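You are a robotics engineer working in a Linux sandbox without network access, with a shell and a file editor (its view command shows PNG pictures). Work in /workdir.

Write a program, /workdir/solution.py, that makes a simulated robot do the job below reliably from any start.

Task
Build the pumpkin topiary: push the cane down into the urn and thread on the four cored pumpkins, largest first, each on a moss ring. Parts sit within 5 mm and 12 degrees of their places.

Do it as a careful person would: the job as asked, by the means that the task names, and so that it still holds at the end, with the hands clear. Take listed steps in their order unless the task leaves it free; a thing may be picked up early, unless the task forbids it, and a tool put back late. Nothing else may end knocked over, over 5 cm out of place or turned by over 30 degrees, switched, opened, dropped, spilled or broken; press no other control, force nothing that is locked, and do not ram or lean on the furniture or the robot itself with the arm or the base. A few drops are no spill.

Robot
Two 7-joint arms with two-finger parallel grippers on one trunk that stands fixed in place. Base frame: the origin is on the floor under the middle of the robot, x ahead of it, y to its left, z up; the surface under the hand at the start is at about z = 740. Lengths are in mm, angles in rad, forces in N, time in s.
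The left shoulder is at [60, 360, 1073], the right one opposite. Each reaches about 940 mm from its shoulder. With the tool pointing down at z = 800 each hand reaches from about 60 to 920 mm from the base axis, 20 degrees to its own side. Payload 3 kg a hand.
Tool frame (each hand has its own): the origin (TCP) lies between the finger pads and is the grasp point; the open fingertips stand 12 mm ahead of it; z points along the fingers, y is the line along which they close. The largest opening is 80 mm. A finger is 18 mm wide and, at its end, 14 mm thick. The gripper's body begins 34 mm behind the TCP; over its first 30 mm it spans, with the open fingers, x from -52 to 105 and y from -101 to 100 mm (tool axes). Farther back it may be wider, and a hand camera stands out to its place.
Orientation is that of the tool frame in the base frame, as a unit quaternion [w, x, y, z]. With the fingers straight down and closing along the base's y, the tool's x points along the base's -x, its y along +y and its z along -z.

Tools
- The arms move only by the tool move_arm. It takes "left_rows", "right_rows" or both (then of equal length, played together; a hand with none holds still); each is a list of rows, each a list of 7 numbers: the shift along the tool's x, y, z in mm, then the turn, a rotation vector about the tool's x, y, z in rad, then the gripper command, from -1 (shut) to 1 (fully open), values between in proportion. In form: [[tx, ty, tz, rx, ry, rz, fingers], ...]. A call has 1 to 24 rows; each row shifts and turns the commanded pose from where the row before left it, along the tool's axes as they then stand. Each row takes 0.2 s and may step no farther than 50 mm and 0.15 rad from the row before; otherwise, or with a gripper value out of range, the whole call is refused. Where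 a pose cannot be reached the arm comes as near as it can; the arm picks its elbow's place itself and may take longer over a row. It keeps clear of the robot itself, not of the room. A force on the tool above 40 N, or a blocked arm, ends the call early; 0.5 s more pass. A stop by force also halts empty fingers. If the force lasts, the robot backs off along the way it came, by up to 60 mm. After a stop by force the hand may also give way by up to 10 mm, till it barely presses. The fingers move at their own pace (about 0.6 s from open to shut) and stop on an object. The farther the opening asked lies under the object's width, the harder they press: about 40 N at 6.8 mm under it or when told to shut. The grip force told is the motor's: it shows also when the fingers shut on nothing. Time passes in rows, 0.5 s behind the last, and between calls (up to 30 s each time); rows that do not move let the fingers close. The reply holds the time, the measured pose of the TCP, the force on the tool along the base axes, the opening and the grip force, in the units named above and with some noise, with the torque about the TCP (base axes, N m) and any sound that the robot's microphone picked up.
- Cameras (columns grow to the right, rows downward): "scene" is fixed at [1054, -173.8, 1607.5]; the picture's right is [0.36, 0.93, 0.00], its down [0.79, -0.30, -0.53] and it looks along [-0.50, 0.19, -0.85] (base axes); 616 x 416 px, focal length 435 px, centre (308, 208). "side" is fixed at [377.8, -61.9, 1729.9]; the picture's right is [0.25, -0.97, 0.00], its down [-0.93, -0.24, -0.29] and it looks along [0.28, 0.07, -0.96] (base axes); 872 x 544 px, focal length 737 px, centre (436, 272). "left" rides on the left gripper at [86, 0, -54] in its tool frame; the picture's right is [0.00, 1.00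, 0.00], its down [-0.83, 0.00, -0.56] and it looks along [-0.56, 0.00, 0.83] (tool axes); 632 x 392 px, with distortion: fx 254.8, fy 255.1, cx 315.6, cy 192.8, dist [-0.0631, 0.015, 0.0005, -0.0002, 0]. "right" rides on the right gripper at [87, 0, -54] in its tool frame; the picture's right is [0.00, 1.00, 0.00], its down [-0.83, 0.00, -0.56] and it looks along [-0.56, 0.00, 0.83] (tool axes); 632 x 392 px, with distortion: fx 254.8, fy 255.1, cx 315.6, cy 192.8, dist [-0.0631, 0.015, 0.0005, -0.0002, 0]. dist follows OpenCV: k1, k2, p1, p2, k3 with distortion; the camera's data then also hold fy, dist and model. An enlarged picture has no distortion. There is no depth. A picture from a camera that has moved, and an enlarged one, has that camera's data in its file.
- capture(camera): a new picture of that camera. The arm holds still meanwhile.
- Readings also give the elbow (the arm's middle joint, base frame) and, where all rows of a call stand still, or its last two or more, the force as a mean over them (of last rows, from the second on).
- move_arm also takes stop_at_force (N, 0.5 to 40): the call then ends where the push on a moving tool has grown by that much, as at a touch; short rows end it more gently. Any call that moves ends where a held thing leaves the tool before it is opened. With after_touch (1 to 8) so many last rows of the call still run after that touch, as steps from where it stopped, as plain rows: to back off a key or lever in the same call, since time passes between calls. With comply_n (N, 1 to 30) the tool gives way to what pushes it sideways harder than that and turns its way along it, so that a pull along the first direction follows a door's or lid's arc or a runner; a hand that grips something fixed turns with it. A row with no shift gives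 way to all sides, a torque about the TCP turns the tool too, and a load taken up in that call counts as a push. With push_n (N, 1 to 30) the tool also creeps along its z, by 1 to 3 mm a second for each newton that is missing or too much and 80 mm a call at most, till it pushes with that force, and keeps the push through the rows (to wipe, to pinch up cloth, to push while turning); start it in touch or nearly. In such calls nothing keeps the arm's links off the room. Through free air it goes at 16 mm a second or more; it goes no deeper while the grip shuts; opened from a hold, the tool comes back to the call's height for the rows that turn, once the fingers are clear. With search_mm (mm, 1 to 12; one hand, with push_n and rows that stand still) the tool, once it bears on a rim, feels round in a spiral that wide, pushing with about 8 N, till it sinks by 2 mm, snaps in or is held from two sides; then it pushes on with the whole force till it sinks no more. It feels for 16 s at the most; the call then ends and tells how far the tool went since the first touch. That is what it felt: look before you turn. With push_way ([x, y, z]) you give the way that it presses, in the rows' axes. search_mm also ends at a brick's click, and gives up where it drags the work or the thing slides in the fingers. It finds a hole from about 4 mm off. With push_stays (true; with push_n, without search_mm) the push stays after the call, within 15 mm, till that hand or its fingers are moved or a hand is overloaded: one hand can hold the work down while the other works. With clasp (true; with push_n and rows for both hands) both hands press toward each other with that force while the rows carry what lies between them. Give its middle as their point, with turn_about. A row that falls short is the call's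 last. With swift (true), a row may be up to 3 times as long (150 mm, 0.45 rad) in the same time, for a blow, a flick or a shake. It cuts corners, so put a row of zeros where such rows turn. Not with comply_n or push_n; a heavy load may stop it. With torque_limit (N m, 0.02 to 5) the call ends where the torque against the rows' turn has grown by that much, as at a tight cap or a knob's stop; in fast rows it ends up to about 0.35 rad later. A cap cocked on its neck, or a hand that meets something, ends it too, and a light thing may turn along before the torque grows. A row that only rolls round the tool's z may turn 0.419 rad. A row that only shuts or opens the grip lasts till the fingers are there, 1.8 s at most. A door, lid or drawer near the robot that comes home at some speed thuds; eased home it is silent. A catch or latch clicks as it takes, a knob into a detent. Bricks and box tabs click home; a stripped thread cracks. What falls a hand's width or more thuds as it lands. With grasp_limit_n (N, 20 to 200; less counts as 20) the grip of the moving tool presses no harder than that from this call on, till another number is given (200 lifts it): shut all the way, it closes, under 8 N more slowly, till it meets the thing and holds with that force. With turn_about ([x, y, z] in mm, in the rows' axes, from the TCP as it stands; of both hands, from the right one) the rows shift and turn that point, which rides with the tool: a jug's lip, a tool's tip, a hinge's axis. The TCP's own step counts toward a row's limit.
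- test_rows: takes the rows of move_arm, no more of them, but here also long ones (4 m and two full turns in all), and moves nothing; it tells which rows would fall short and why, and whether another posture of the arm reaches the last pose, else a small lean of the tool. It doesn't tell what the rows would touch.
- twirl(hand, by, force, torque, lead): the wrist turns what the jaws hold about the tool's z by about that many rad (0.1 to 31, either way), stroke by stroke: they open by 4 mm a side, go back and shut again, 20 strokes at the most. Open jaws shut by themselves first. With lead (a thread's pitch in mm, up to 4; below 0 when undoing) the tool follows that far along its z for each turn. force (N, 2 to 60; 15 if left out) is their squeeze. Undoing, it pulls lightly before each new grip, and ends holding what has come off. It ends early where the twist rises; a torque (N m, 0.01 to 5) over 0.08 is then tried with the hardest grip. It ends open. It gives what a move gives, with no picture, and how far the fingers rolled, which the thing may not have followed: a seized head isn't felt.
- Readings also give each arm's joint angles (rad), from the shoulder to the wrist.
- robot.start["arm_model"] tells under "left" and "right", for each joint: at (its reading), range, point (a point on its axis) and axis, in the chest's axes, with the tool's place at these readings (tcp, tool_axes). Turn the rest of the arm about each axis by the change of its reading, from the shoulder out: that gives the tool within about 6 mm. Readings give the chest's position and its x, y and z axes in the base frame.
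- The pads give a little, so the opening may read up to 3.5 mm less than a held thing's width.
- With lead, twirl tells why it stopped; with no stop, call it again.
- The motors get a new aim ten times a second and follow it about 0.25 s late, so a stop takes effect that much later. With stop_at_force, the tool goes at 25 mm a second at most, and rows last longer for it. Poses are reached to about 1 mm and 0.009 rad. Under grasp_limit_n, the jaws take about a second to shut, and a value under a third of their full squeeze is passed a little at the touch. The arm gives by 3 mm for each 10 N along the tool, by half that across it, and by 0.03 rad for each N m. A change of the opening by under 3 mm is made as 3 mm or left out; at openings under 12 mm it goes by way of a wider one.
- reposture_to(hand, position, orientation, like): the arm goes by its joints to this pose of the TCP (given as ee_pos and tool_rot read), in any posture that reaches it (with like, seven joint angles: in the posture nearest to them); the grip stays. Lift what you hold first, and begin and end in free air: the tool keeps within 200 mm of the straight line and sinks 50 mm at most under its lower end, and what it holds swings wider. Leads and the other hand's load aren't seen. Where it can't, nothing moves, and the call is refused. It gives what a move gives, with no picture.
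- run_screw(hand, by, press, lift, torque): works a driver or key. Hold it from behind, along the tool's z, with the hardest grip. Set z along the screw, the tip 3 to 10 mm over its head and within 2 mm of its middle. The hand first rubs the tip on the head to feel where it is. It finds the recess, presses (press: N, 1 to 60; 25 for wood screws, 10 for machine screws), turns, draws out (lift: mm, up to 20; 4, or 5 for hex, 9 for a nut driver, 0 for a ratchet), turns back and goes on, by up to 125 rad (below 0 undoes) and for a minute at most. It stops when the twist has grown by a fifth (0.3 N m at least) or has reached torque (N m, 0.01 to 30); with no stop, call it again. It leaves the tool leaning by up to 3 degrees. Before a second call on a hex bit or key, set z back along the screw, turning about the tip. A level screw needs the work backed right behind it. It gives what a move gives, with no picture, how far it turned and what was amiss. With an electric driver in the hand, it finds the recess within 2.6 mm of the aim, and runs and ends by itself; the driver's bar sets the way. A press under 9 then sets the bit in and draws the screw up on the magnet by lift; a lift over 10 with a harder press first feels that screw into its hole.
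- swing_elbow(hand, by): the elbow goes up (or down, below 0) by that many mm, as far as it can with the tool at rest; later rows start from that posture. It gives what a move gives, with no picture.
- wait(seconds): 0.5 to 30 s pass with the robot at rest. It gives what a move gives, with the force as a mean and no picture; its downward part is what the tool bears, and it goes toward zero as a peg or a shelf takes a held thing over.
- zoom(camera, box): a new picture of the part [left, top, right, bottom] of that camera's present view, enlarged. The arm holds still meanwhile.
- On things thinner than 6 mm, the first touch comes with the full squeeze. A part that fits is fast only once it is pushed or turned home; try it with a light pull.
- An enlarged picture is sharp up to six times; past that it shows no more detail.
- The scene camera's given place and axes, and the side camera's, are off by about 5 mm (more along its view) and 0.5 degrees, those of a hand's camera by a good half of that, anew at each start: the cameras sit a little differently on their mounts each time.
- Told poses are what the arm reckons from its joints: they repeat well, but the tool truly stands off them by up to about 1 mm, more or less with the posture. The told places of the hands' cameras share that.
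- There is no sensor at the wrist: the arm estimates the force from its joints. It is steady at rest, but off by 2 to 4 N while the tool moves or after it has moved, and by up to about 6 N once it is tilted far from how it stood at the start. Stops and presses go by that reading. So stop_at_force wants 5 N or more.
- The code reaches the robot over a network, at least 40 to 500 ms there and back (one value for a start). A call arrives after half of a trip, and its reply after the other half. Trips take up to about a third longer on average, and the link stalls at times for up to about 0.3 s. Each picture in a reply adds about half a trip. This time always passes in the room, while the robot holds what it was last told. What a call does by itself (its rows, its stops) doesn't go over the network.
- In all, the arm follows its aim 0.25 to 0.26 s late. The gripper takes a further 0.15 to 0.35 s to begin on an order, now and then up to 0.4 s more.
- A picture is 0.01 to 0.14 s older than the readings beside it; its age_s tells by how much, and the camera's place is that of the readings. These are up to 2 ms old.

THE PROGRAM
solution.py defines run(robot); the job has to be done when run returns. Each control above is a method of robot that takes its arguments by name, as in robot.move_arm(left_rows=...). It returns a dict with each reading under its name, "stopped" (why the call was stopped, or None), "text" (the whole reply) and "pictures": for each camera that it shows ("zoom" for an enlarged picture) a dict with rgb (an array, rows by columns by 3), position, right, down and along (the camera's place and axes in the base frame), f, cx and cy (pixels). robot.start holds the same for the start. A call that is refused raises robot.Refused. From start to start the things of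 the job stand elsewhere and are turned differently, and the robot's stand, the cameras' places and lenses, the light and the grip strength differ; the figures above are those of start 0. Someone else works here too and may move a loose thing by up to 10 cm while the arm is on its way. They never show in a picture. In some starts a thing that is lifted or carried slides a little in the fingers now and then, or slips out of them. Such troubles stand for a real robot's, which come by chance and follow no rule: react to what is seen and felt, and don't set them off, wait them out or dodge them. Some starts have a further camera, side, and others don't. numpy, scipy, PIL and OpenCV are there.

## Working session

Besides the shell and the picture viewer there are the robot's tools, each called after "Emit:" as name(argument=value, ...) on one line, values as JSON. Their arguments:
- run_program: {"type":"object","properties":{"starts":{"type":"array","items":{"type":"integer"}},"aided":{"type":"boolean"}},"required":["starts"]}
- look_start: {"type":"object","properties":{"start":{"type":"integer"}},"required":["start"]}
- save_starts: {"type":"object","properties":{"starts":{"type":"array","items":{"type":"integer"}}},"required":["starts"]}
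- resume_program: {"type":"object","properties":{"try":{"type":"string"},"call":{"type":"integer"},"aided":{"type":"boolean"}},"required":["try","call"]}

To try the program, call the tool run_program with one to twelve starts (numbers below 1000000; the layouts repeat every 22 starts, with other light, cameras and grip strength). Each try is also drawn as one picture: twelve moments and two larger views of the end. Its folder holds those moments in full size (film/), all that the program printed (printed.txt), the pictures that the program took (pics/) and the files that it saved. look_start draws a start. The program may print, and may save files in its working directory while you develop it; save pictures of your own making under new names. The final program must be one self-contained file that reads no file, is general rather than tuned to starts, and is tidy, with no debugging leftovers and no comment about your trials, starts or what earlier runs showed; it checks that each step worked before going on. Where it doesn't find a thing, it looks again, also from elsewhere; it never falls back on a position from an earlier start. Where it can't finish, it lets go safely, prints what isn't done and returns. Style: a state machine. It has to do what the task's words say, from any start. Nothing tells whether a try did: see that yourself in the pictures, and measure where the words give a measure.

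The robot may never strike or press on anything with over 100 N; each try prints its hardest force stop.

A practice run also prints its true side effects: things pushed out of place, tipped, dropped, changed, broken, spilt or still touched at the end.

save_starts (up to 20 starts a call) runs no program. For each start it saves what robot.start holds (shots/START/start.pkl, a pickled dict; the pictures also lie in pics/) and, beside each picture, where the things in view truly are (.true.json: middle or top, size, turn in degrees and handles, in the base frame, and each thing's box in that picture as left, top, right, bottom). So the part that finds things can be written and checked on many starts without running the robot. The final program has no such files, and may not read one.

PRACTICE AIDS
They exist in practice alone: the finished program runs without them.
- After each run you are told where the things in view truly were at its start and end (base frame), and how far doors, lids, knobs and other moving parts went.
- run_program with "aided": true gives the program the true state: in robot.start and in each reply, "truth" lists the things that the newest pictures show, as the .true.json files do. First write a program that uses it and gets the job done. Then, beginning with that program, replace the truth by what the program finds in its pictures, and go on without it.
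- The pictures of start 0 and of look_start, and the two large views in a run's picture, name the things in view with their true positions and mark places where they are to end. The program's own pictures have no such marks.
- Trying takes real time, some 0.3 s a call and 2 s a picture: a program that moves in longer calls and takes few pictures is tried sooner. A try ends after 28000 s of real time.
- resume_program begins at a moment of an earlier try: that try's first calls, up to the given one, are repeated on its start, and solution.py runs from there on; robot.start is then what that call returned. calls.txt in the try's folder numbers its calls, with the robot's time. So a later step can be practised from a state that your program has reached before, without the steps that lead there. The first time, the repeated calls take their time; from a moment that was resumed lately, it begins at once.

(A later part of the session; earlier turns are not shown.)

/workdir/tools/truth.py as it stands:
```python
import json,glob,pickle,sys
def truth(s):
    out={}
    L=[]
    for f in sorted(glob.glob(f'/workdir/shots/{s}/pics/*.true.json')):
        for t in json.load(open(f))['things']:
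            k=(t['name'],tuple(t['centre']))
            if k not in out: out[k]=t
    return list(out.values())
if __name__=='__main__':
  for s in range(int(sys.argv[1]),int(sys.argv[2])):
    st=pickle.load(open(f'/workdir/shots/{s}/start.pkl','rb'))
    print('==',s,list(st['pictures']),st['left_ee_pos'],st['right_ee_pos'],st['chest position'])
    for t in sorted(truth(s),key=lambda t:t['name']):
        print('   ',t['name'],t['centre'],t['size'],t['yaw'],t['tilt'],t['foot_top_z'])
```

View /workdir/view/m_scene_0.png

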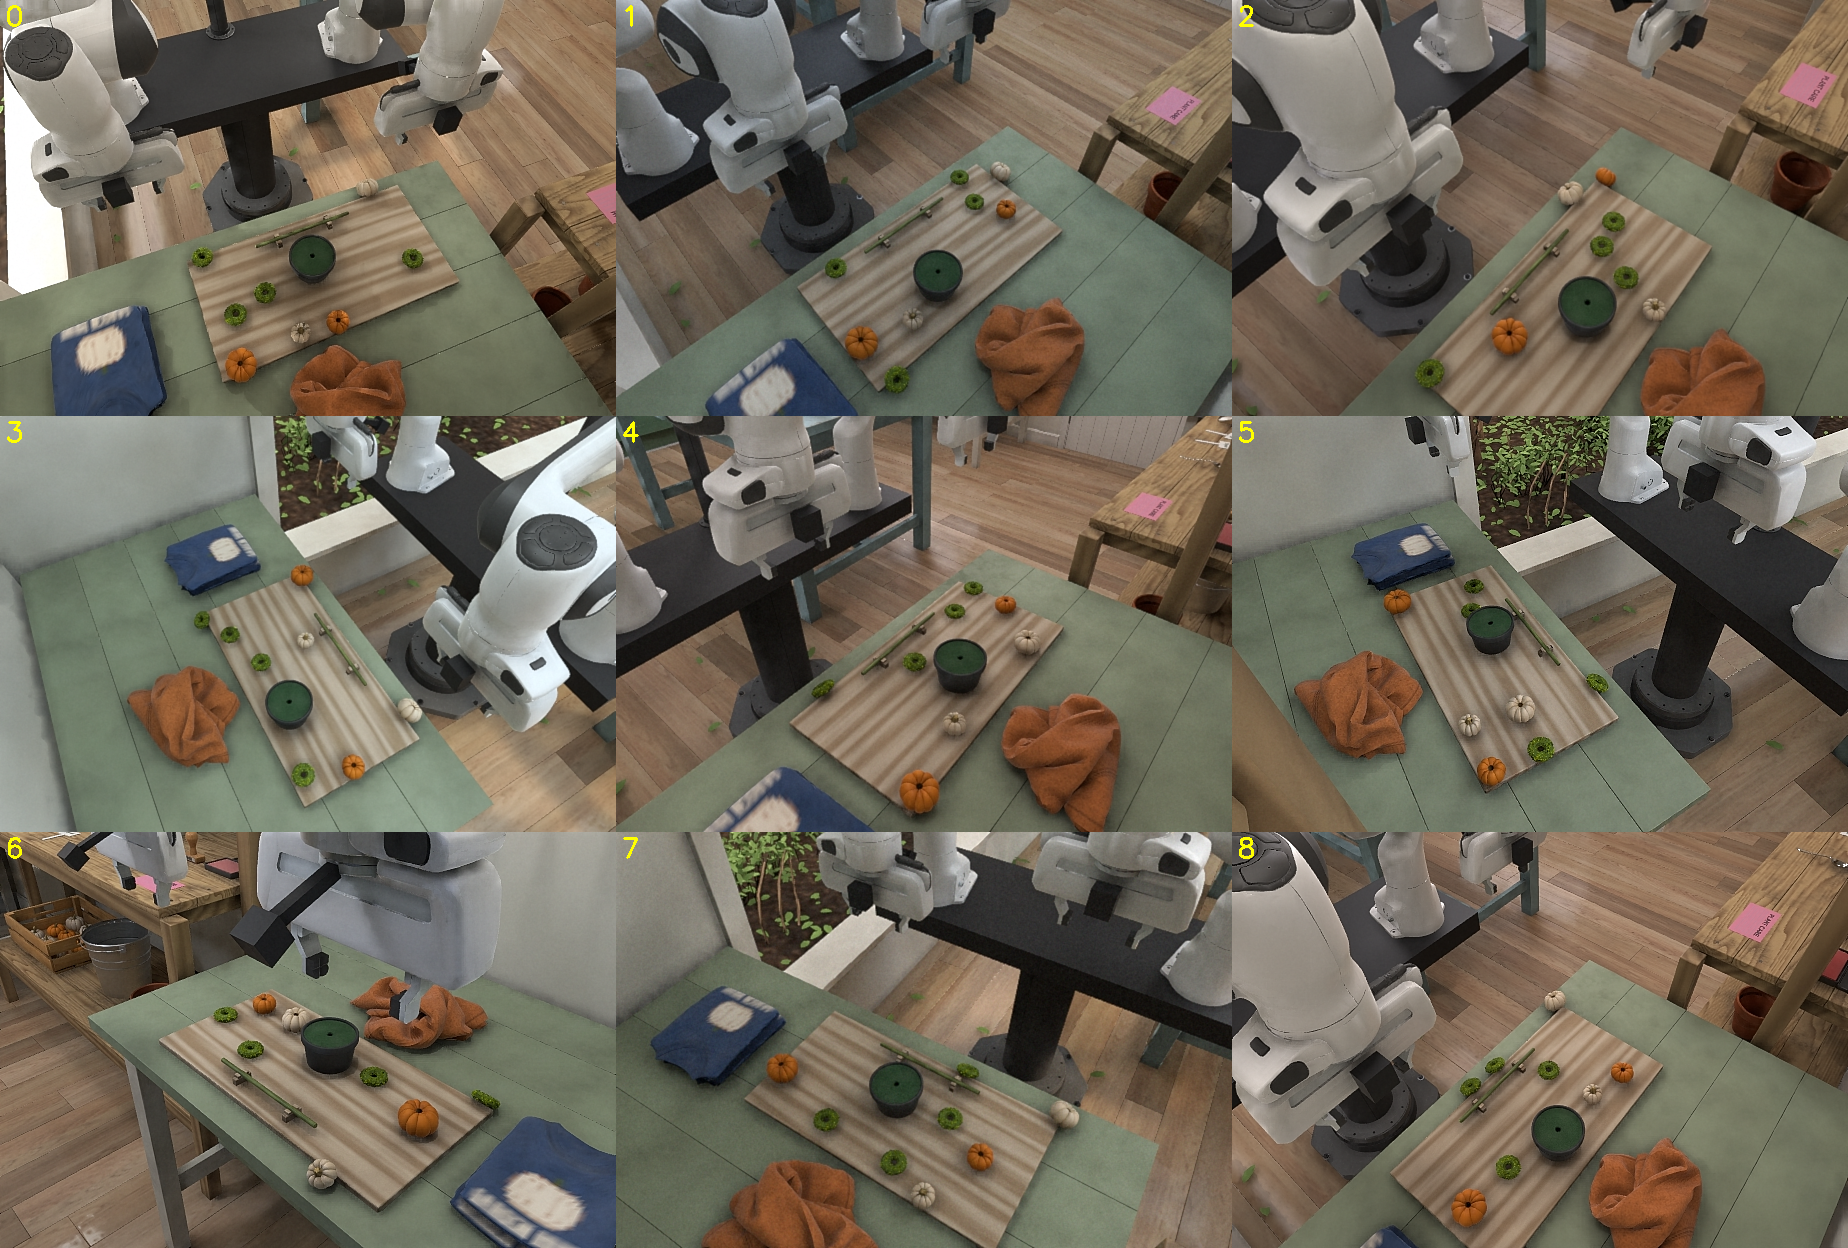

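View /workdir/view/m_side_0.png

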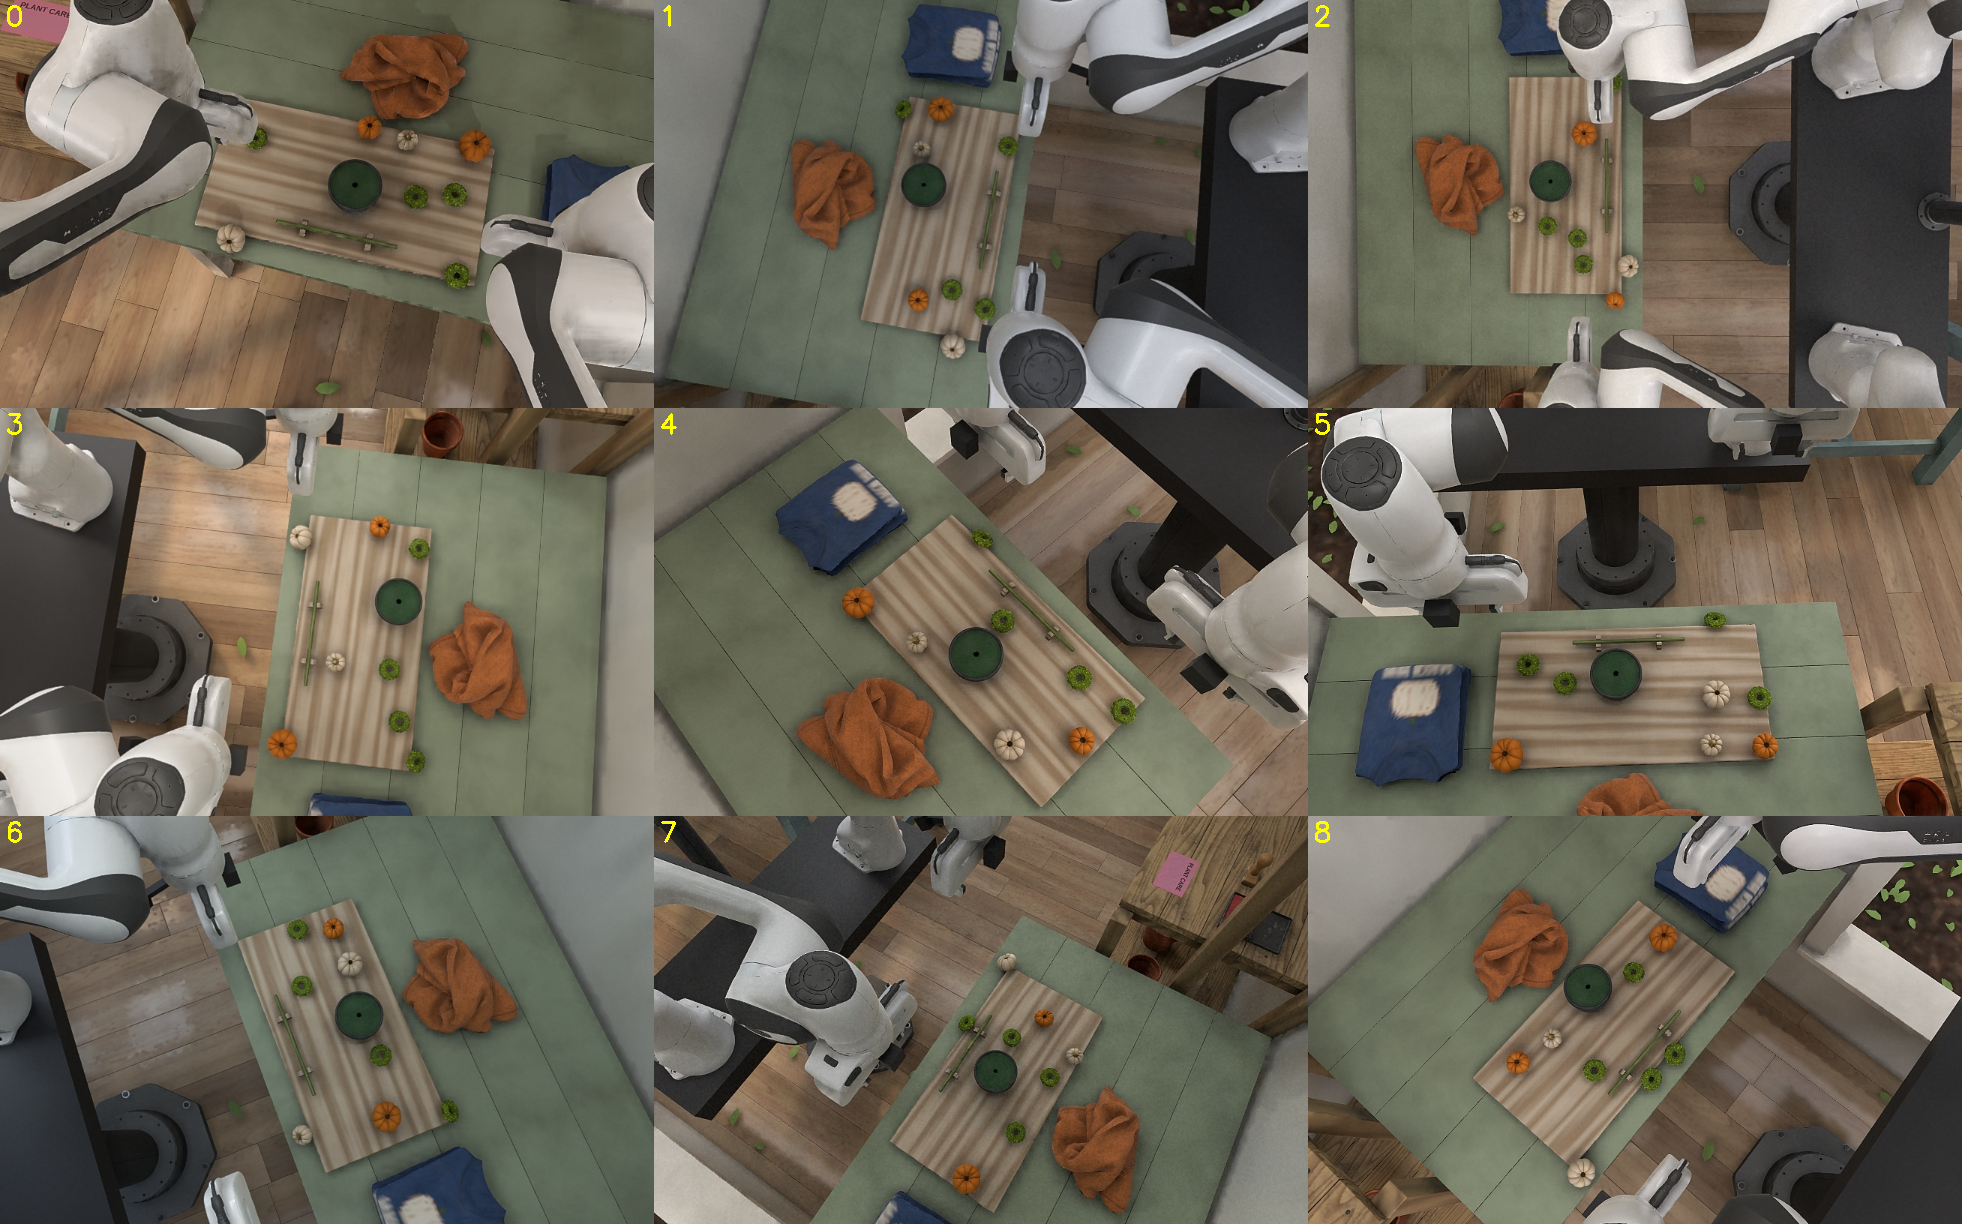

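```bash
cd /workdir; cat > tools/lay.py <<'E'
import sys,pickle,numpy as np
sys.path.insert(0,'tools')
from truth import truth
for s in range(0,40):
    st=pickle.load(open(f'/workdir/shots/{s}/start.pkl','rb'))
    T=truth(s)
    b=[t for t in T if 'board' in t['name']][0]
    o=f"{s:2d} {'S' if 'side' in st['pictures'] else '-'} B{b['centre'][:2]} {b['yaw']} "
    for t in sorted(T,key=lambda t:t['name']):
        n=t['name']
        if n.startswith(('folded','topi','index')): continue
        c=t['centre']
        o+=f" {n[:2]}({c[0]:.0f},{c[1]:.0f}"+(f",z{c[2]:.0f},t{t['tilt']}" if t['tilt'] not in(0,90) else '')+')'
    print(o)
E
python3 tools/lay.py | head -26; python3 tools/lay.py | cut -c1-40 | tail -14
```

```text
 0 S B[711.0, -12.0] -88.0  ga(611,-15) ir(697,-27) la(841,-226) me(557,167,z764,t44) mo(758,181) mo(740,-209) mo(593,-240) mo(718,-140) sm(830,-25) st(823,-100)
 1 S B[756.0, -59.0] -91.0  ga(656,-57) ir(806,-103) la(804,-292) me(690,219,z762,t32) mo(635,134) mo(711,106) mo(894,-285,z757,t35) mo(639,-233) sm(778,138) st(831,-191)
 2 S B[715.0, -60.0] -90.0  ga(615,-60) ir(741,-70) la(667,-183) me(564,131,z762,t34) mo(671,127) mo(685,65) mo(602,-305) mo(757,36) sm(596,213,z761,t47) st(830,8)
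 3 S B[712.0, 102.0] -90.0  ga(612,102) ir(782,183) la(580,-130) me(564,304,z763,t42) mo(821,311) mo(783,45) mo(856,-136,z756,t29) mo(814,-59) sm(731,347) st(669,47)
 4 S B[708.0, -58.0] -88.0  ga(608,-62) ir(748,-56) la(844,-285) me(805,95) mo(614,186) mo(630,91) mo(575,-236,z758,t39) mo(661,-81) sm(707,172) st(810,-153)
 5 S B[715.0, 40.0] -90.0  ga(615,40) ir(694,15) la(828,-185) me(730,202) mo(570,218,z755,t28) mo(737,285) mo(695,-85) mo(655,-158) sm(828,281) st(822,184)
 6 S B[715.0, 40.0] -90.0  ga(615,40) ir(755,40) la(732,-163) me(785,155) mo(711,272) mo(674,151) mo(771,-46) mo(856,-201,z757,t38) sm(782,242) st(561,-135,z761,t39)
 7 S B[715.0, -48.0] -91.0  ga(615,-46) ir(702,-61) la(764,-282) me(575,215,z763,t36) mo(687,43) mo(574,19,z757,t32) mo(811,4) mo(805,-145) sm(731,124) st(837,77)
 8 S B[715.0, 90.0] -90.0  ga(615,90) ir(782,68) la(743,-125) me(561,344,z761,t27) mo(670,182) mo(744,-28) mo(573,123,z756,t32) mo(568,53,z755,t25) sm(795,268) st(777,188)
 9 S B[715.0, 90.0] -90.0  ga(615,90) ir(710,88) la(806,-124) me(565,249,z763,t36) mo(725,330) mo(637,349) mo(804,156) mo(623,-119) sm(817,53) st(711,-78)
10 S B[699.0, 91.0] -91.0  ga(599,94) ir(739,90) la(732,-105) me(851,257,z763,t41) mo(743,194) mo(749,294) mo(582,-79) mo(724,-4) sm(576,283) st(818,-108)
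11 S B[715.0, 90.0] -90.0  ga(615,90) ir(729,96) la(690,-140) me(822,242) mo(672,223) mo(590,273) mo(572,38,z756,t32) mo(861,-117,z755,t27) sm(749,336) st(725,-28)
12 S B[714.0, -19.0] -91.0  ga(614,-18) ir(754,-19) la(723,-227) me(823,93) mo(682,82) mo(831,192) mo(595,174) mo(611,-232) sm(755,236) st(823,-115)
13 S B[715.0, -60.0] -90.0  ga(615,-60) ir(792,-134) la(769,-286) me(836,174) mo(590,208,z756,t30) mo(681,-158) mo(611,-262) mo(670,-265) sm(671,-5) st(782,35)
14 S B[707.0, 112.0] -91.0  ga(607,113) ir(747,111) la(853,-90,z766,t37) me(778,209) mo(797,359) mo(652,281) mo(601,-37) mo(593,-101) sm(579,305) st(732,21)
15 S B[708.0, 104.0] -86.0  ga(608,98) ir(748,107) la(871,-77,z765,t32) me(774,3) mo(585,274) mo(644,217) mo(751,205) mo(764,-126) sm(774,323) st(642,-114)
 2 S B[715.0, -60.0] -90.0  ga(615,-60) 
 3 S B[712.0, 102.0] -90.0  ga(612,102) 
 4 S B[708.0, -58.0] -88.0  ga(608,-62) 
 5 S B[715.0, 40.0] -90.0  ga(615,40) ir
 6 S B[715.0, 40.0] -90.0  ga(615,40) ir
 7 S B[715.0, -48.0] -91.0  ga(615,-46) 
 8 S B[715.0, 90.0] -90.0  ga(615,90) ir
 9 S B[715.0, 90.0] -90.0  ga(615,90) ir
10 S B[699.0, 91.0] -91.0  ga(599,94) ir
11 S B[715.0, 90.0] -90.0  ga(615,90) ir
12 S B[714.0, -19.0] -91.0  ga(614,-18) 
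13 S B[715.0, -60.0] -90.0  ga(615,-60) 
14 S B[707.0, 112.0] -91.0  ga(607,113) 
15 S B[708.0, 104.0] -86.0  ga(608,98) iTraceback (most recent call last):
  File "/workdir/tools/lay.py", line 7, in <module>
    b=[t for t in T if 'board' in t['name']][0]
      ~~~~~~~~~~~~~~~~~~~~~~~~~~~~~~~~~~~~~~^^^
IndexError: list index out of range
Traceback (most recent call last):
  File "/workdir/tools/lay.py", line 7, in <module>
    b=[t for t in T if 'board' in t['name']][0]
      ~~~~~~~~~~~~~~~~~~~~~~~~~~~~~~~~~~~~~~^^^
IndexError: list index out of range
```

View /workdir/runs/002_start1/pics/000_scene.png

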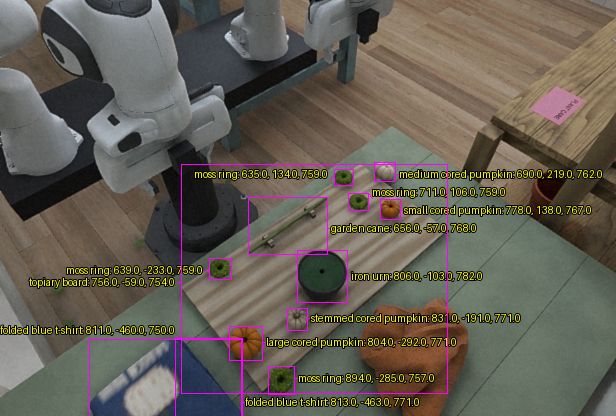

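```bash
cd /workdir; sed -i "s/b=\[t for t in T if 'board' in t\['name'\]\]\[0\]/b=([t for t in T if 'board' in t['name']]+[dict(centre=[0,0],yaw=0)])[0]/" tools/lay.py; python3 tools/lay.py | sed -n 17,26p; python3 tools/lay.py | cut -c1-40 | tail -14
```

```text
16 S B[0, 0] 0  ga(612,87) ir(712,-19) la(854,-126) me(749,253) mo(577,289) mo(663,164) mo(820,8) mo(692,-144) sm(812,349) st(600,-77)
17 S B[695.0, 161.0] -88.0  ga(595,157) ir(735,162) la(811,-59) me(732,390) mo(576,310) mo(754,46) mo(679,35) mo(650,113) sm(809,399) st(613,-66)
18 S B[715.0, -60.0] -90.0  ga(615,-60) ir(761,-152) la(717,-44) me(782,118) mo(765,212,z755,t25) mo(670,-133) mo(861,-259,z755,t27) mo(575,-228,z757,t37) sm(669,260,z756,t180) st(702,35)
19 S B[695.0, -48.0] -92.0  ga(596,-44) ir(735,-50) la(747,-250) me(661,-168) mo(798,199) mo(571,127) mo(579,-198) mo(615,-275) sm(726,184) st(644,-80)
20 S B[712.0, -60.0] -89.0  ga(612,-62) ir(691,-92) la(757,-292) me(722,48) mo(774,184) mo(568,93,z757,t35) mo(593,-249) mo(793,-56) sm(645,217,z758,t28) st(799,60)
21 S B[713.0, -52.0] -88.0  ga(613,-55) ir(791,-65) la(759,-225) me(817,64) mo(733,192) mo(573,182) mo(691,33) mo(639,-259) sm(831,195) st(659,-111)
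22 S B[0, 0] 0  ga(611,-15) ir(697,-27) la(841,-226) me(557,167,z764,t44) mo(758,181) mo(740,-209) mo(593,-240) mo(718,-140) sm(830,-25) st(823,-100)
23 S B[756.0, -59.0] -91.0  ga(656,-57) ir(806,-103) la(804,-292) me(690,219,z762,t32) mo(635,134) mo(711,106) mo(894,-285,z757,t35) mo(639,-233) sm(778,138) st(831,-191)
24 S B[715.0, -60.0] -90.0  ga(615,-60) ir(741,-70) la(667,-183) me(564,131,z762,t34) mo(671,127) mo(685,65) mo(602,-305) mo(757,36) sm(596,213,z761,t47) st(830,8)
25 S B[0, 0] 0  ga(612,102) ir(782,183) la(580,-130) me(564,304,z763,t42) mo(821,311) mo(783,45) mo(856,-136,z756,t29) mo(814,-59) sm(731,347) st(669,47)
26 S B[708.0, -58.0] -88.0  ga(608,-62) 
27 S B[715.0, 40.0] -90.0  ga(615,40) ir
28 S B[715.0, 40.0] -90.0  ga(615,40) ir
29 S B[715.0, -48.0] -91.0  ga(615,-46) 
30 S B[715.0, 90.0] -90.0  ga(615,90) ir
31 S B[715.0, 90.0] -90.0  ga(615,90) ir
32 S B[699.0, 91.0] -91.0  ga(599,94) ir
33 S B[715.0, 90.0] -90.0  ga(615,90) ir
34 S B[714.0, -19.0] -91.0  ga(614,-18) 
35 S B[715.0, -60.0] -90.0  ga(615,-60) 
36 S B[707.0, 112.0] -91.0  ga(607,113) 
37 S B[708.0, 104.0] -86.0  ga(608,98) i
38 S B[712.0, 92.0] -87.0  ga(612,87) ir
39 S B[0, 0] 0  ga(595,157) ir(735,162) 
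```

View /workdir/view/m_scene_9.png

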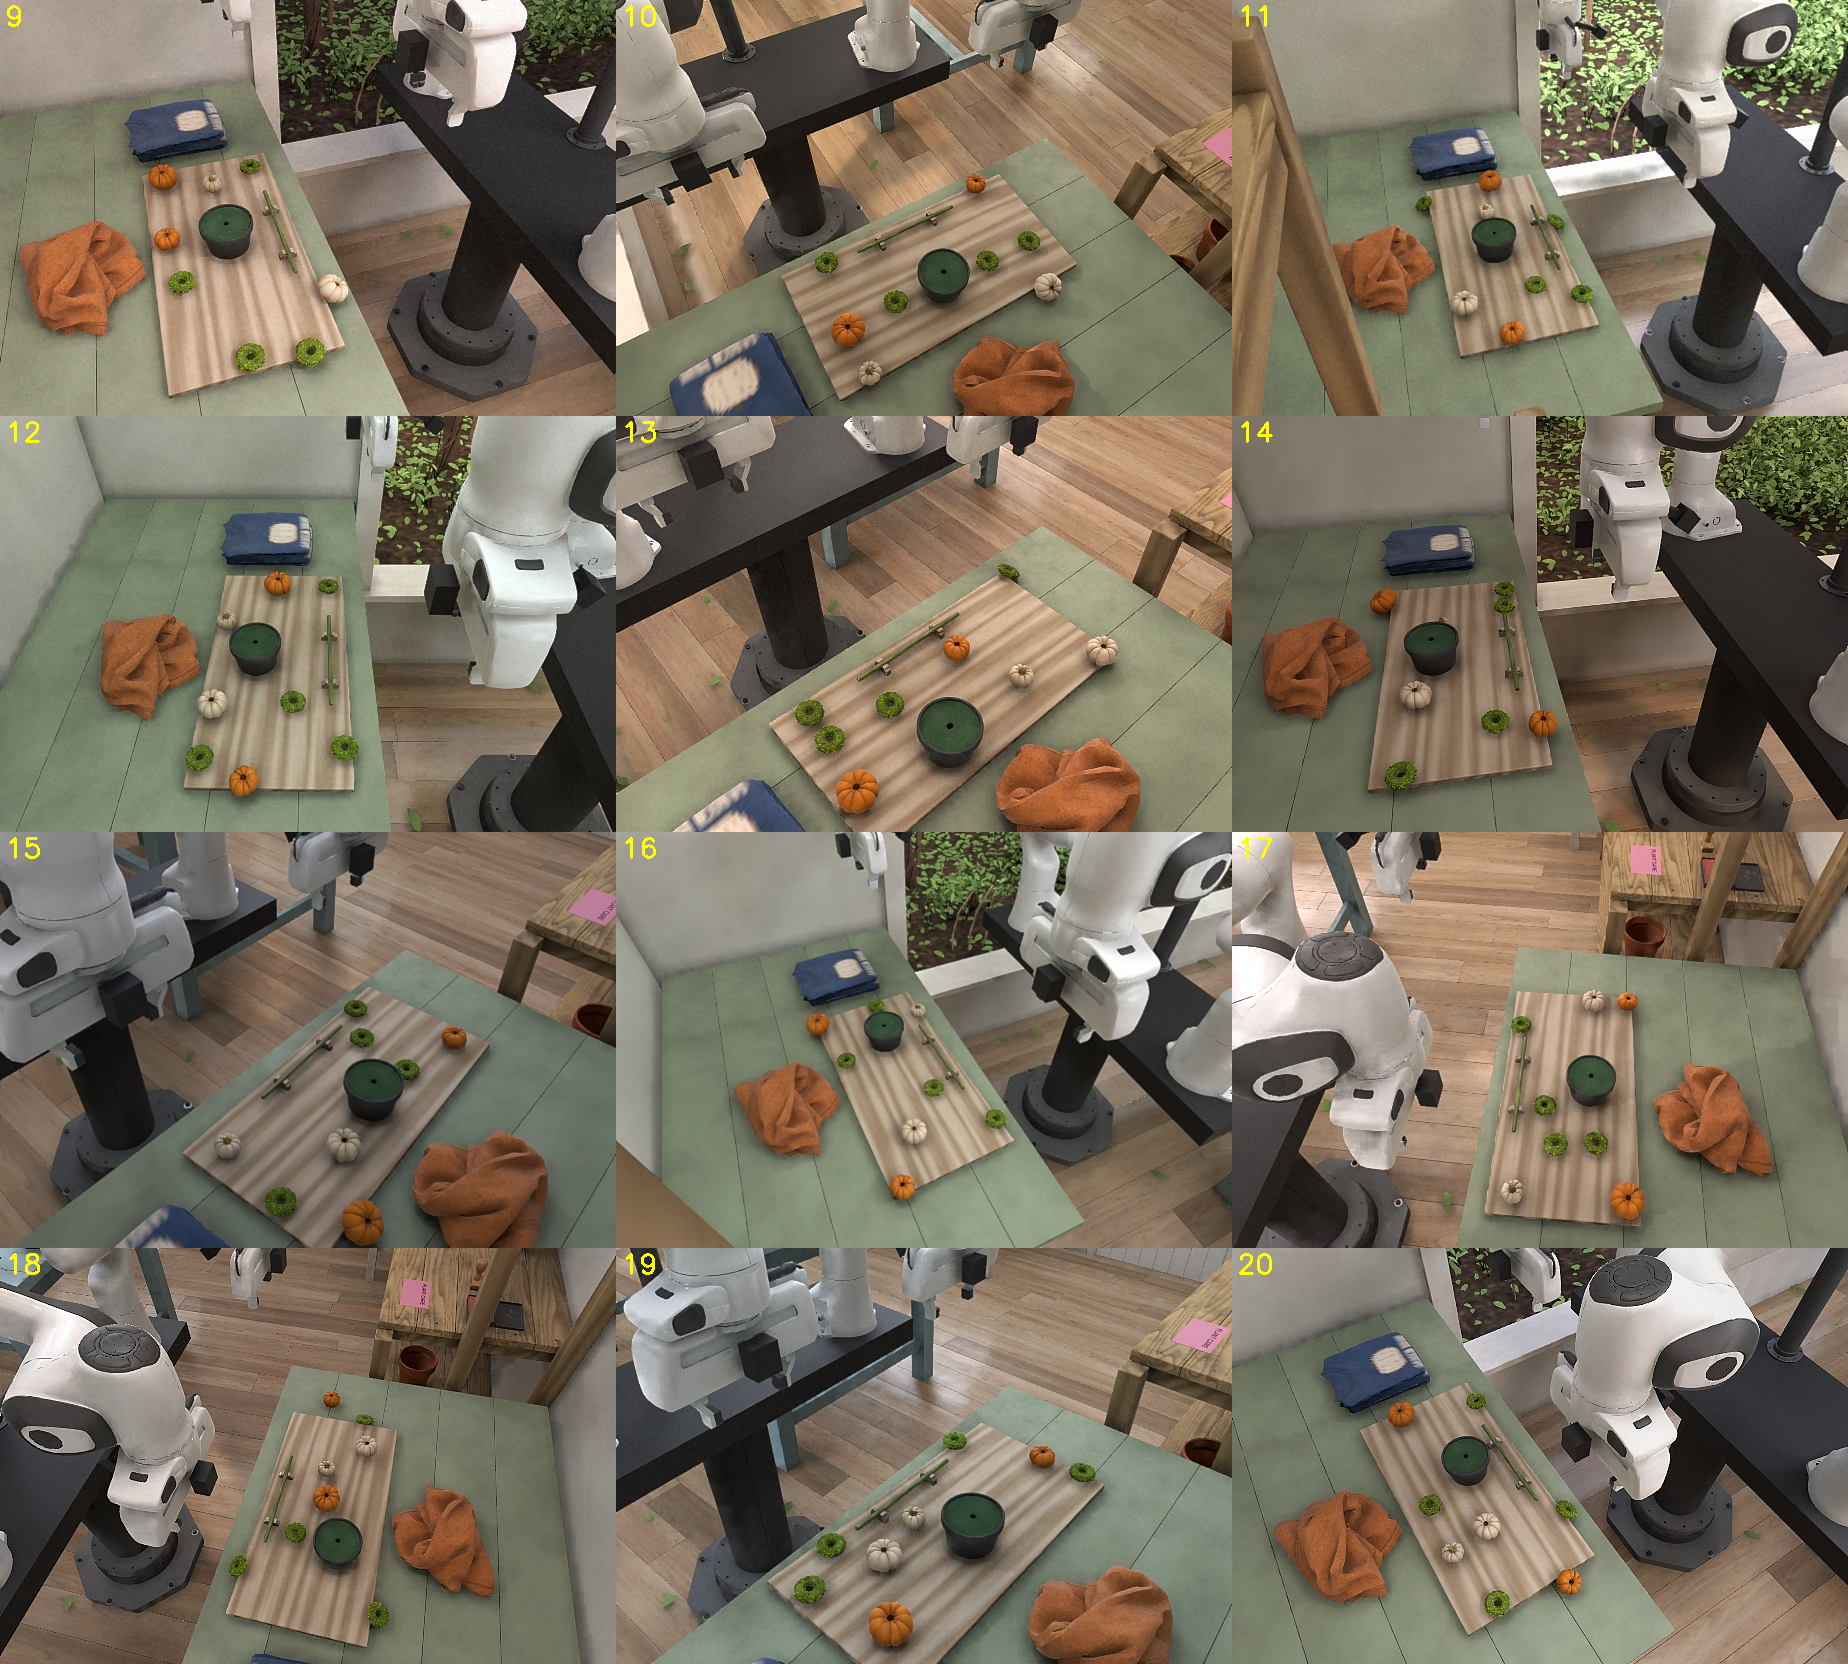

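```bash
cd /workdir
cat > tools/base.py <<'E'
import numpy as np, pickle, time
from scipy.spatial.transform import Rotation as Rot
def qR(q): return Rot.from_quat([q[1],q[2],q[3],q[0]]).as_matrix()
def Rq(R):
    q=Rot.from_matrix(R).as_quat(); return [float(q[3]),float(q[0]),float(q[1]),float(q[2])]
DOWN=np.diag([-1.,1,-1])
def Rz(a): return Rot.from_rotvec([0,0,a]).as_matrix()
def Ry(a): return Rot.from_rotvec([0,a,0]).as_matrix()
def Rx(a): return Rot.from_rotvec([a,0,0]).as_matrix()
class B:
    def __init__(s,robot):
        s.r=robot; s.last=robot.start; s.g={'left':1.,'right':1.}; s.n=0
    def pose(s,h): return np.array(s.last[h+'_ee_pos']),qR(s.last[h+'_tool_rot'])
    def rows(s,h,p,R,step=45,astep=.14):
        p0,R0=s.pose(h); rv=Rot.from_matrix(R0.T@R).as_rotvec()
        n=int(max(1,np.ceil(np.linalg.norm(p-p0)/step),np.ceil(np.linalg.norm(rv)/astep)))
        out=[];Rc=R0
        for i in range(n):
            out.append([float(v) for v in (*(Rc.T@(p-p0)/n),*(rv/n),s.g[h])]); Rc=Rc@Rot.from_rotvec(rv/n).as_matrix()
        return out
    def go(s,h,p,R,step=45,astep=.14,**kw):
        rows=s.rows(h,np.array(p,float),R,step,astep)
        for i in range(0,len(rows),24):
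            s.last=s.r.move_arm(**{h+'_rows':rows[i:i+24]},**kw)
            if s.last['stopped']: print('STOP',s.last['stopped']); break
        pp,RR=s.pose(h)
        print(h,'go',np.round(p,1),'err',np.round(pp-p,1),'ang',round(Rot.from_matrix(RR.T@R).magnitude(),4),'F',s.last[h+'_contact_force'],'w',s.last[h+'_grip_width'],'t',s.last['time_s'],'pics',list(s.last.get('pictures',{})))
    def grip(s,h,g,**kw):
        s.g[h]=g; s.last=s.r.move_arm(**{h+'_rows':[[0,0,0,0,0,0,g]]},**kw)
        print(h,'grip',g,'w',s.last[h+'_grip_width'],'f',s.last[h+'_finger_force'],'F',s.last[h+'_contact_force'],s.last['stopped'])
    def zoom(s,cam,P,half,pic=None):
        pic=pic or s.r.capture(camera=cam)['pictures'][cam]
        d=np.array(P)-pic['position']; z=d@pic['along']
        u=pic['cx']+pic['f']*(d@pic['right'])/z; v=pic['cy']+pic['f']*(d@pic['down'])/z; w=pic['f']*half/z
        r=s.r.zoom(camera=cam,box=[int(u-w),int(v-w),int(u+w),int(v+w)])
        return r
E
cat tools/base.py > solution.py; cat >> solution.py <<'E'
def run(robot):
    b=B(robot); T=robot.start['truth']
    print(T if isinstance(T,list) else {k:type(v) for k,v in T.items()})
    print([m for m in dir(robot) if not m.startswith('_')])
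    import inspect
    for m in dir(robot):
        if not m.startswith('_') and callable(getattr(robot,m)):
            try: print(m,inspect.signature(getattr(robot,m)))
            except Exception as e: pass
    things={}
    for t in T: things.setdefault(t['name'],[]).append(np.array(t['centre']))
    def look(h,P,d=130,half=40,tilt=0):
        R=Ry(-tilt)@DOWN
        along=R@np.array([-.56,0,.83]); cam=P-along*d
        p=cam-R@np.array([86,0,-54])
        b.go(h,p,R)
        r=b.zoom(h,P,half,b.last['pictures'].get(h))
        print({k:(v if k!='rgb' else v.shape) for k,v in r['pictures']['zoom'].items()},r['time_s'])
    look('left',things['small cored pumpkin'][0],170)
    print(b.last['text'])
    look('left',things['medium cored pumpkin'][0],170)
    look('left',things['stemmed cored pumpkin'][0],170)
    c=things['garden cane'][0]
    look('left',c+[0,100,0],170)
    b.go('left',[550,300,1000],DOWN)
    look('right',c-[0,100,0],170)
    look('right',things['large cored pumpkin'][0],190)
    look('right',things['iron urn'][0]+[0,0,30],150,60)
    for m in things['moss ring']:
        if m[1]<0: look('right',m,190)
    p,R=b.pose('right')
    b.zoom('scene',p+[0,0,60],150)
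    b.zoom('side',p+[0,0,60],150)
E
```

```text
(no output)
```

Emit:
run_program(starts=[18], aided=true)

```text
start 18: the program crashed; ended at 2 s after 3 calls; force stops 0; side effects: none; picture: runs/004_start18/film.png
truly, at the start (base frame, mm): iron urn middle [761.0, -152.0, 782.0], turned -179.0 degrees; moss ring middle [765.0, 212.0, 755.0], turned -2.0 degrees; large cored pumpkin middle [717.0, -44.0, 771.0], turned 164.0 degrees; moss ring middle [670.0, -133.0, 759.0], turned -176.0 degrees; medium cored pumpkin middle [782.0, 118.0, 769.0], turned -103.0 degrees; moss ring middle [861.0, -259.0, 755.0], turned 91.0 degrees; small cored pumpkin middle [669.0, 260.0, 756.0], turned -43.0 degrees; moss ring middle [575.0, -228.0, 757.0], turned -103.0 degrees; stemmed cored pumpkin middle [702.0, 35.0, 771.0], turned -171.0 degrees; garden cane middle [615.0, -60.0, 768.0], turned 155.0 degrees; topiary board middle [715.0, -60.0, 754.0], turned -90.0 degrees; folded blue t-shirt middle [763.0, -463.0, 771.0], turned -89.0 degrees; folded blue t-shirt middle [761.0, -460.0, 750.0], turned -91.0 degrees
truly, at the end (base frame, mm): iron urn middle [761.0, -152.0, 782.0], turned -179.0 degrees; moss ring middle [765.0, 212.0, 755.0], turned -2.0 degrees; large cored pumpkin middle [717.0, -44.0, 771.0], turned 164.0 degrees; moss ring middle [670.0, -133.0, 759.0], turned -176.0 degrees; medium cored pumpkin middle [782.0, 118.0, 769.0], turned -103.0 degrees; moss ring middle [861.0, -259.0, 755.0], turned 91.0 degrees; small cored pumpkin middle [669.0, 260.0, 756.0], turned -43.0 degrees; moss ring middle [575.0, -228.0, 757.0], turned -103.0 degrees; stemmed cored pumpkin middle [702.0, 35.0, 771.0], turned -171.0 degrees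; garden cane middle [615.0, -60.0, 768.0], turned 155.0 degrees; topiary board middle [715.0, -60.0, 754.0], turned -90.0 degrees; index card middle [836.0, 590.0, 881.0], turned -90.0 degrees; folded blue t-shirt middle [763.0, -463.0, 771.0], turned -89.0 degrees; folded blue t-shirt middle [761.0, -460.0, 750.0], turned -91.0 degrees
ntre': [765.0, 212.0, 755.0], 'size': [46.0, 44.0, 15.0], 'yaw': -2.0, 'tilt': 25, 'foot_top_z': [738.0, 771.0]}, {'name': 'large cored pumpkin', 'centre': [717.0, -44.0, 771.0], 'size': [60.0, 60.0, 39.0], 'yaw': 164.0, 'tilt': 0, 'foot_top_z': [752.0, 791.0]}, {'name': 'moss ring', 'centre': [670.0, -133.0, 759.0], 'size': [46.0, 44.0, 15.0], 'yaw': -176.0, 'tilt': 0, 'foot_top_z': [752.0, 767.0]}, {'name': 'medium cored pumpkin', 'centre': [782.0, 118.0, 769.0], 'size': [53.0, 53.0, 35.0], 'yaw': -103.0, 'tilt': 0, 'foot_top_z': [752.0, 787.0]}, {'name': 'moss ring', 'centre': [861.0, -259.0, 755.0], 'size': [46.0, 44.0, 15.0], 'yaw': 91.0, 'tilt': 27, 'foot_top_z': [738.0, 772.0]}, {'name': 'small cored pumpkin', 'centre': [669.0, 260.0, 756.0], 'size': [46.0, 46.0, 31.0], 'yaw': -43.0, 'tilt': 180, 'foot_top_z': [740.0, 771.0]}, {'name': 'moss ring', 'centre': [575.0, -228.0, 757.0], 'size': [46.0, 44.0, 15.0], 'yaw': -103.0, 'tilt': 37, 'foot_top_z': [735.0, 780.0]}, {'name': 'stemmed cored pumpkin', 'centre': [702.0, 35.0, 771.0], 'size': [40.0, 40.0, 38.0], 'yaw': -171.0, 'tilt': 0, 'foot_top_z': [752.0, 790.0]}, {'name': 'garden cane', 'centre': [615.0, -60.0, 768.0], 'size': [8.0, 8.0, 223.0], 'yaw': 155.0, 'tilt': 90, 'foot_top_z': [764.0, 772.0]}, {'name': 'topiary board', 'centre': [715.0, -60.0, 754.0], 'size': [520.0, 270.0, 29.0], 'yaw': -90.0, 'tilt': 0, 'foot_top_z': [740.0, 769.0]}, {'name': 'folded blue t-shirt', 'centre':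 [763.0, -463.0, 771.0], 'size': [189.0, 229.0, 21.0], 'yaw': -89.0, 'tilt': 0, 'foot_top_z': [761.0, 782.0]}, {'name': 'folded blue t-shirt', 'centre': [761.0, -460.0, 750.0], 'size': [189.0, 229.0, 21.0], 'yaw': -91.0, 'tilt': 0, 'foot_top_z': [738.0, 762.0]}]
['Refused', 'start']
left go [659.8 260.  843.1] err [-0.2  0.3  0.6] ang 0.0045 F [-1.6, 0.6, -0.3] w 80.0 t 2.0 pics []
Traceback (most recent call last):
  File "solution.py", line 55, in run
    look('left',things['small cored pumpkin'][0],170)
    ~~~~^^^^^^^^^^^^^^^^^^^^^^^^^^^^^^^^^^^^^^^^^^^^^
  File "solution.py", line 54, in look
    print({k:(v if k!='rgb' else v.shape) for k,v in r['pictures']['zoom'].items()},r['time_s'])
                                                                                    ~^^^^^^^^^^
KeyError: 'time_s'
```

```bash
cd /workdir; sed -i "s/,r\['time_s'\])/)/; /^    print(T if/d" solution.py; ls runs/004_start18 runs/004_start18/*; cat runs/004_start18/calls.txt
```

```text
runs/004_start18/calls.txt
runs/004_start18/film.png
runs/004_start18/printed.txt
runs/004_start18/solution.py

runs/004_start18:
calls.txt
film
film.png
pics
printed.txt
solution.py

runs/004_start18/film:
00_0s.png
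01_0s.png
02_0s.png
03_0s.png
04_0s.png
05_0s.png
06_2s.png
07_2s.png
08_2s.png
09_2s.png
10_2s.png
11_2s.png

runs/004_start18/pics:
000_left.json
000_left.png
000_right.json
000_right.png
000_scene.json
000_scene.png
000_side.json
000_side.png
002_left.json
002_left.png
003_zoom.json
003_zoom.png
1 2.0 s move_arm
2 2.1 s capture
3 2.2 s zoom
```

Emit:
run_program(starts=[18], aided=true)

```text
start 18: the program ran to its end; ended at 21 s after 35 calls; force stops 0; side effects: none; picture: runs/005_start18/film.png
truly, at the start (base frame, mm): iron urn middle [761.0, -152.0, 782.0], turned -179.0 degrees; moss ring middle [765.0, 212.0, 755.0], turned -2.0 degrees; large cored pumpkin middle [717.0, -44.0, 771.0], turned 164.0 degrees; moss ring middle [670.0, -133.0, 759.0], turned -176.0 degrees; medium cored pumpkin middle [782.0, 118.0, 769.0], turned -103.0 degrees; moss ring middle [861.0, -259.0, 755.0], turned 91.0 degrees; small cored pumpkin middle [669.0, 260.0, 756.0], turned -43.0 degrees; moss ring middle [575.0, -228.0, 757.0], turned -103.0 degrees; stemmed cored pumpkin middle [702.0, 35.0, 771.0], turned -171.0 degrees; garden cane middle [615.0, -60.0, 768.0], turned 155.0 degrees; topiary board middle [715.0, -60.0, 754.0], turned -90.0 degrees; folded blue t-shirt middle [763.0, -463.0, 771.0], turned -89.0 degrees; folded blue t-shirt middle [761.0, -460.0, 750.0], turned -91.0 degrees
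truly, at the end (base frame, mm): iron urn middle [761.0, -152.0, 782.0], turned -179.0 degrees; moss ring middle [765.0, 212.0, 755.0], turned -2.0 degrees; large cored pumpkin middle [717.0, -44.0, 771.0], turned 164.0 degrees; moss ring middle [670.0, -133.0, 759.0], turned -176.0 degrees; medium cored pumpkin middle [782.0, 118.0, 769.0], turned -103.0 degrees; moss ring middle [861.0, -259.0, 755.0], turned 91.0 degrees; small cored pumpkin middle [669.0, 260.0, 756.0], turned -43.0 degrees; moss ring middle [575.0, -228.0, 757.0], turned -103.0 degrees; stemmed cored pumpkin middle [702.0, 35.0, 771.0], turned -171.0 degrees; garden cane middle [615.0, -60.0, 768.0], turned 155.0 degrees; topiary board middle [715.0, -60.0, 754.0], turned -90.0 degrees; folded blue t-shirt middle [761.0, -460.0, 750.0], turned -91.0 degrees; folded blue t-shirt middle [763.0, -463.0, 771.0], turned -89.0 degrees; index card middle [836.0, 590.0, 881.0], turned -90.0 degrees
, 'right': array([-0.001 ,  1.    , -0.0058]), 'down': array([0.8287, 0.0042, 0.5597]), 'along': array([ 0.5597, -0.0043, -0.8286]), 'f': 821.8, 'cx': 317.7, 'cy': 197.3, 'age_s': 0.098, 'rgb': (389, 632, 3)}
left go [ 550  300 1000] err [ 1.2 -0.1  0.7] ang 0.0075 F [-1.4, -1.3, -1.8] w 80.0 t 8.8 pics []
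right go [ 605.8 -160.   855.1] err [-0.4  0.1  0.8] ang 0.0035 F [1.1, 0.6, 0.3] w 80.0 t 10.4 pics []
{'position': array([ 519.7, -160.1,  910.2]), 'right': array([-1.0e-04,  1.0e+00,  1.3e-03]), 'down': array([ 8.274e-01, -7.000e-04,  5.617e-01]), 'along': array([ 0.5617,  0.0012, -0.8274]), 'f': 828.5, 'cx': 319.5, 'cy': 202.3, 'age_s': 0.122, 'rgb': (389, 632, 3)}
right go [696.6 -44.  874.7] err [-0.3  0.3  0. ] ang 0.0035 F [-0.1, 1.3, -1.5] w 80.0 t 12.0 pics []
{'position': array([610.1, -43.5, 928.9]), 'right': array([-5.e-04,  1.e+00,  1.e-03]), 'down': array([ 8.275e-01, -2.000e-04,  5.615e-01]), 'along': array([ 0.5615,  0.0012, -0.8275]), 'f': 922.8, 'cx': 323.6, 'cy': 199.4, 'age_s': 0.101, 'rgb': (389, 632, 3)}
right go [ 763.  -152.   882.5] err [ 1.1 -0.2  0.2] ang 0.0094 F [1.2, 1.1, -0.7] w 80.0 t 13.5 pics []
{'position': array([ 677.3, -153. ,  936.8]), 'right': array([-0.0029,  1.    ,  0.0075]), 'down': array([ 0.8245, -0.0018,  0.5659]), 'along': array([ 0.5659,  0.0079, -0.8245]), 'f': 477.3, 'cx': 316.1, 'cy': 202.1, 'age_s': 0.114, 'rgb': (389, 632, 3)}
right go [ 649.6 -133.   862.7] err [-1.6 -0.2 -0.8] ang 0.0049 F [0.9, 1.2, 1.8] w 80.0 t 14.9 pics []
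{'position': array([ 562.9, -132.9,  917.6]), 'right': array([-2.3e-03,  1.0e+00, -6.0e-04]), 'down': array([0.8263, 0.0023, 0.5633]), 'along': array([ 5.633e-01,  8.000e-04, -8.263e-01]), 'f': 923.5, 'cx': 319.9, 'cy': 195.7, 'age_s': 0.128, 'rgb': (389, 632, 3)}
right go [ 840.6 -259.   858.7] err [ 0.8 -0.5 -0.7] ang 0.0049 F [1.0, -1.1, -0.4] w 80.0 t 17.0 pics []
{'position': array([ 755.8, -259.4,  912.5]), 'right': array([-2.4e-03,  1.0e+00, -6.0e-04]), 'down': array([0.828 , 0.0023, 0.5608]), 'along': array([ 5.609e-01,  8.000e-04, -8.280e-01]), 'f': 913.8, 'cx': 314.5, 'cy': 201.2, 'age_s': 0.115, 'rgb': (389, 632, 3)}
right go [ 554.6 -228.   860.7] err [0.4 1.  0.6] ang 0.0049 F [2.2, 2.3, 0.2] w 80.0 t 20.1 pics []
{'position': array([ 469.2, -227. ,  915.9]), 'right': array([0.0012, 1.    , 0.0056]), 'down': array([ 0.8276, -0.004 ,  0.5613]), 'along': array([ 0.5613,  0.004 , -0.8276]), 'f': 922.8, 'cx': 327.3, 'cy': 203.1, 'age_s': 0.098, 'rgb': (389, 632, 3)}
```

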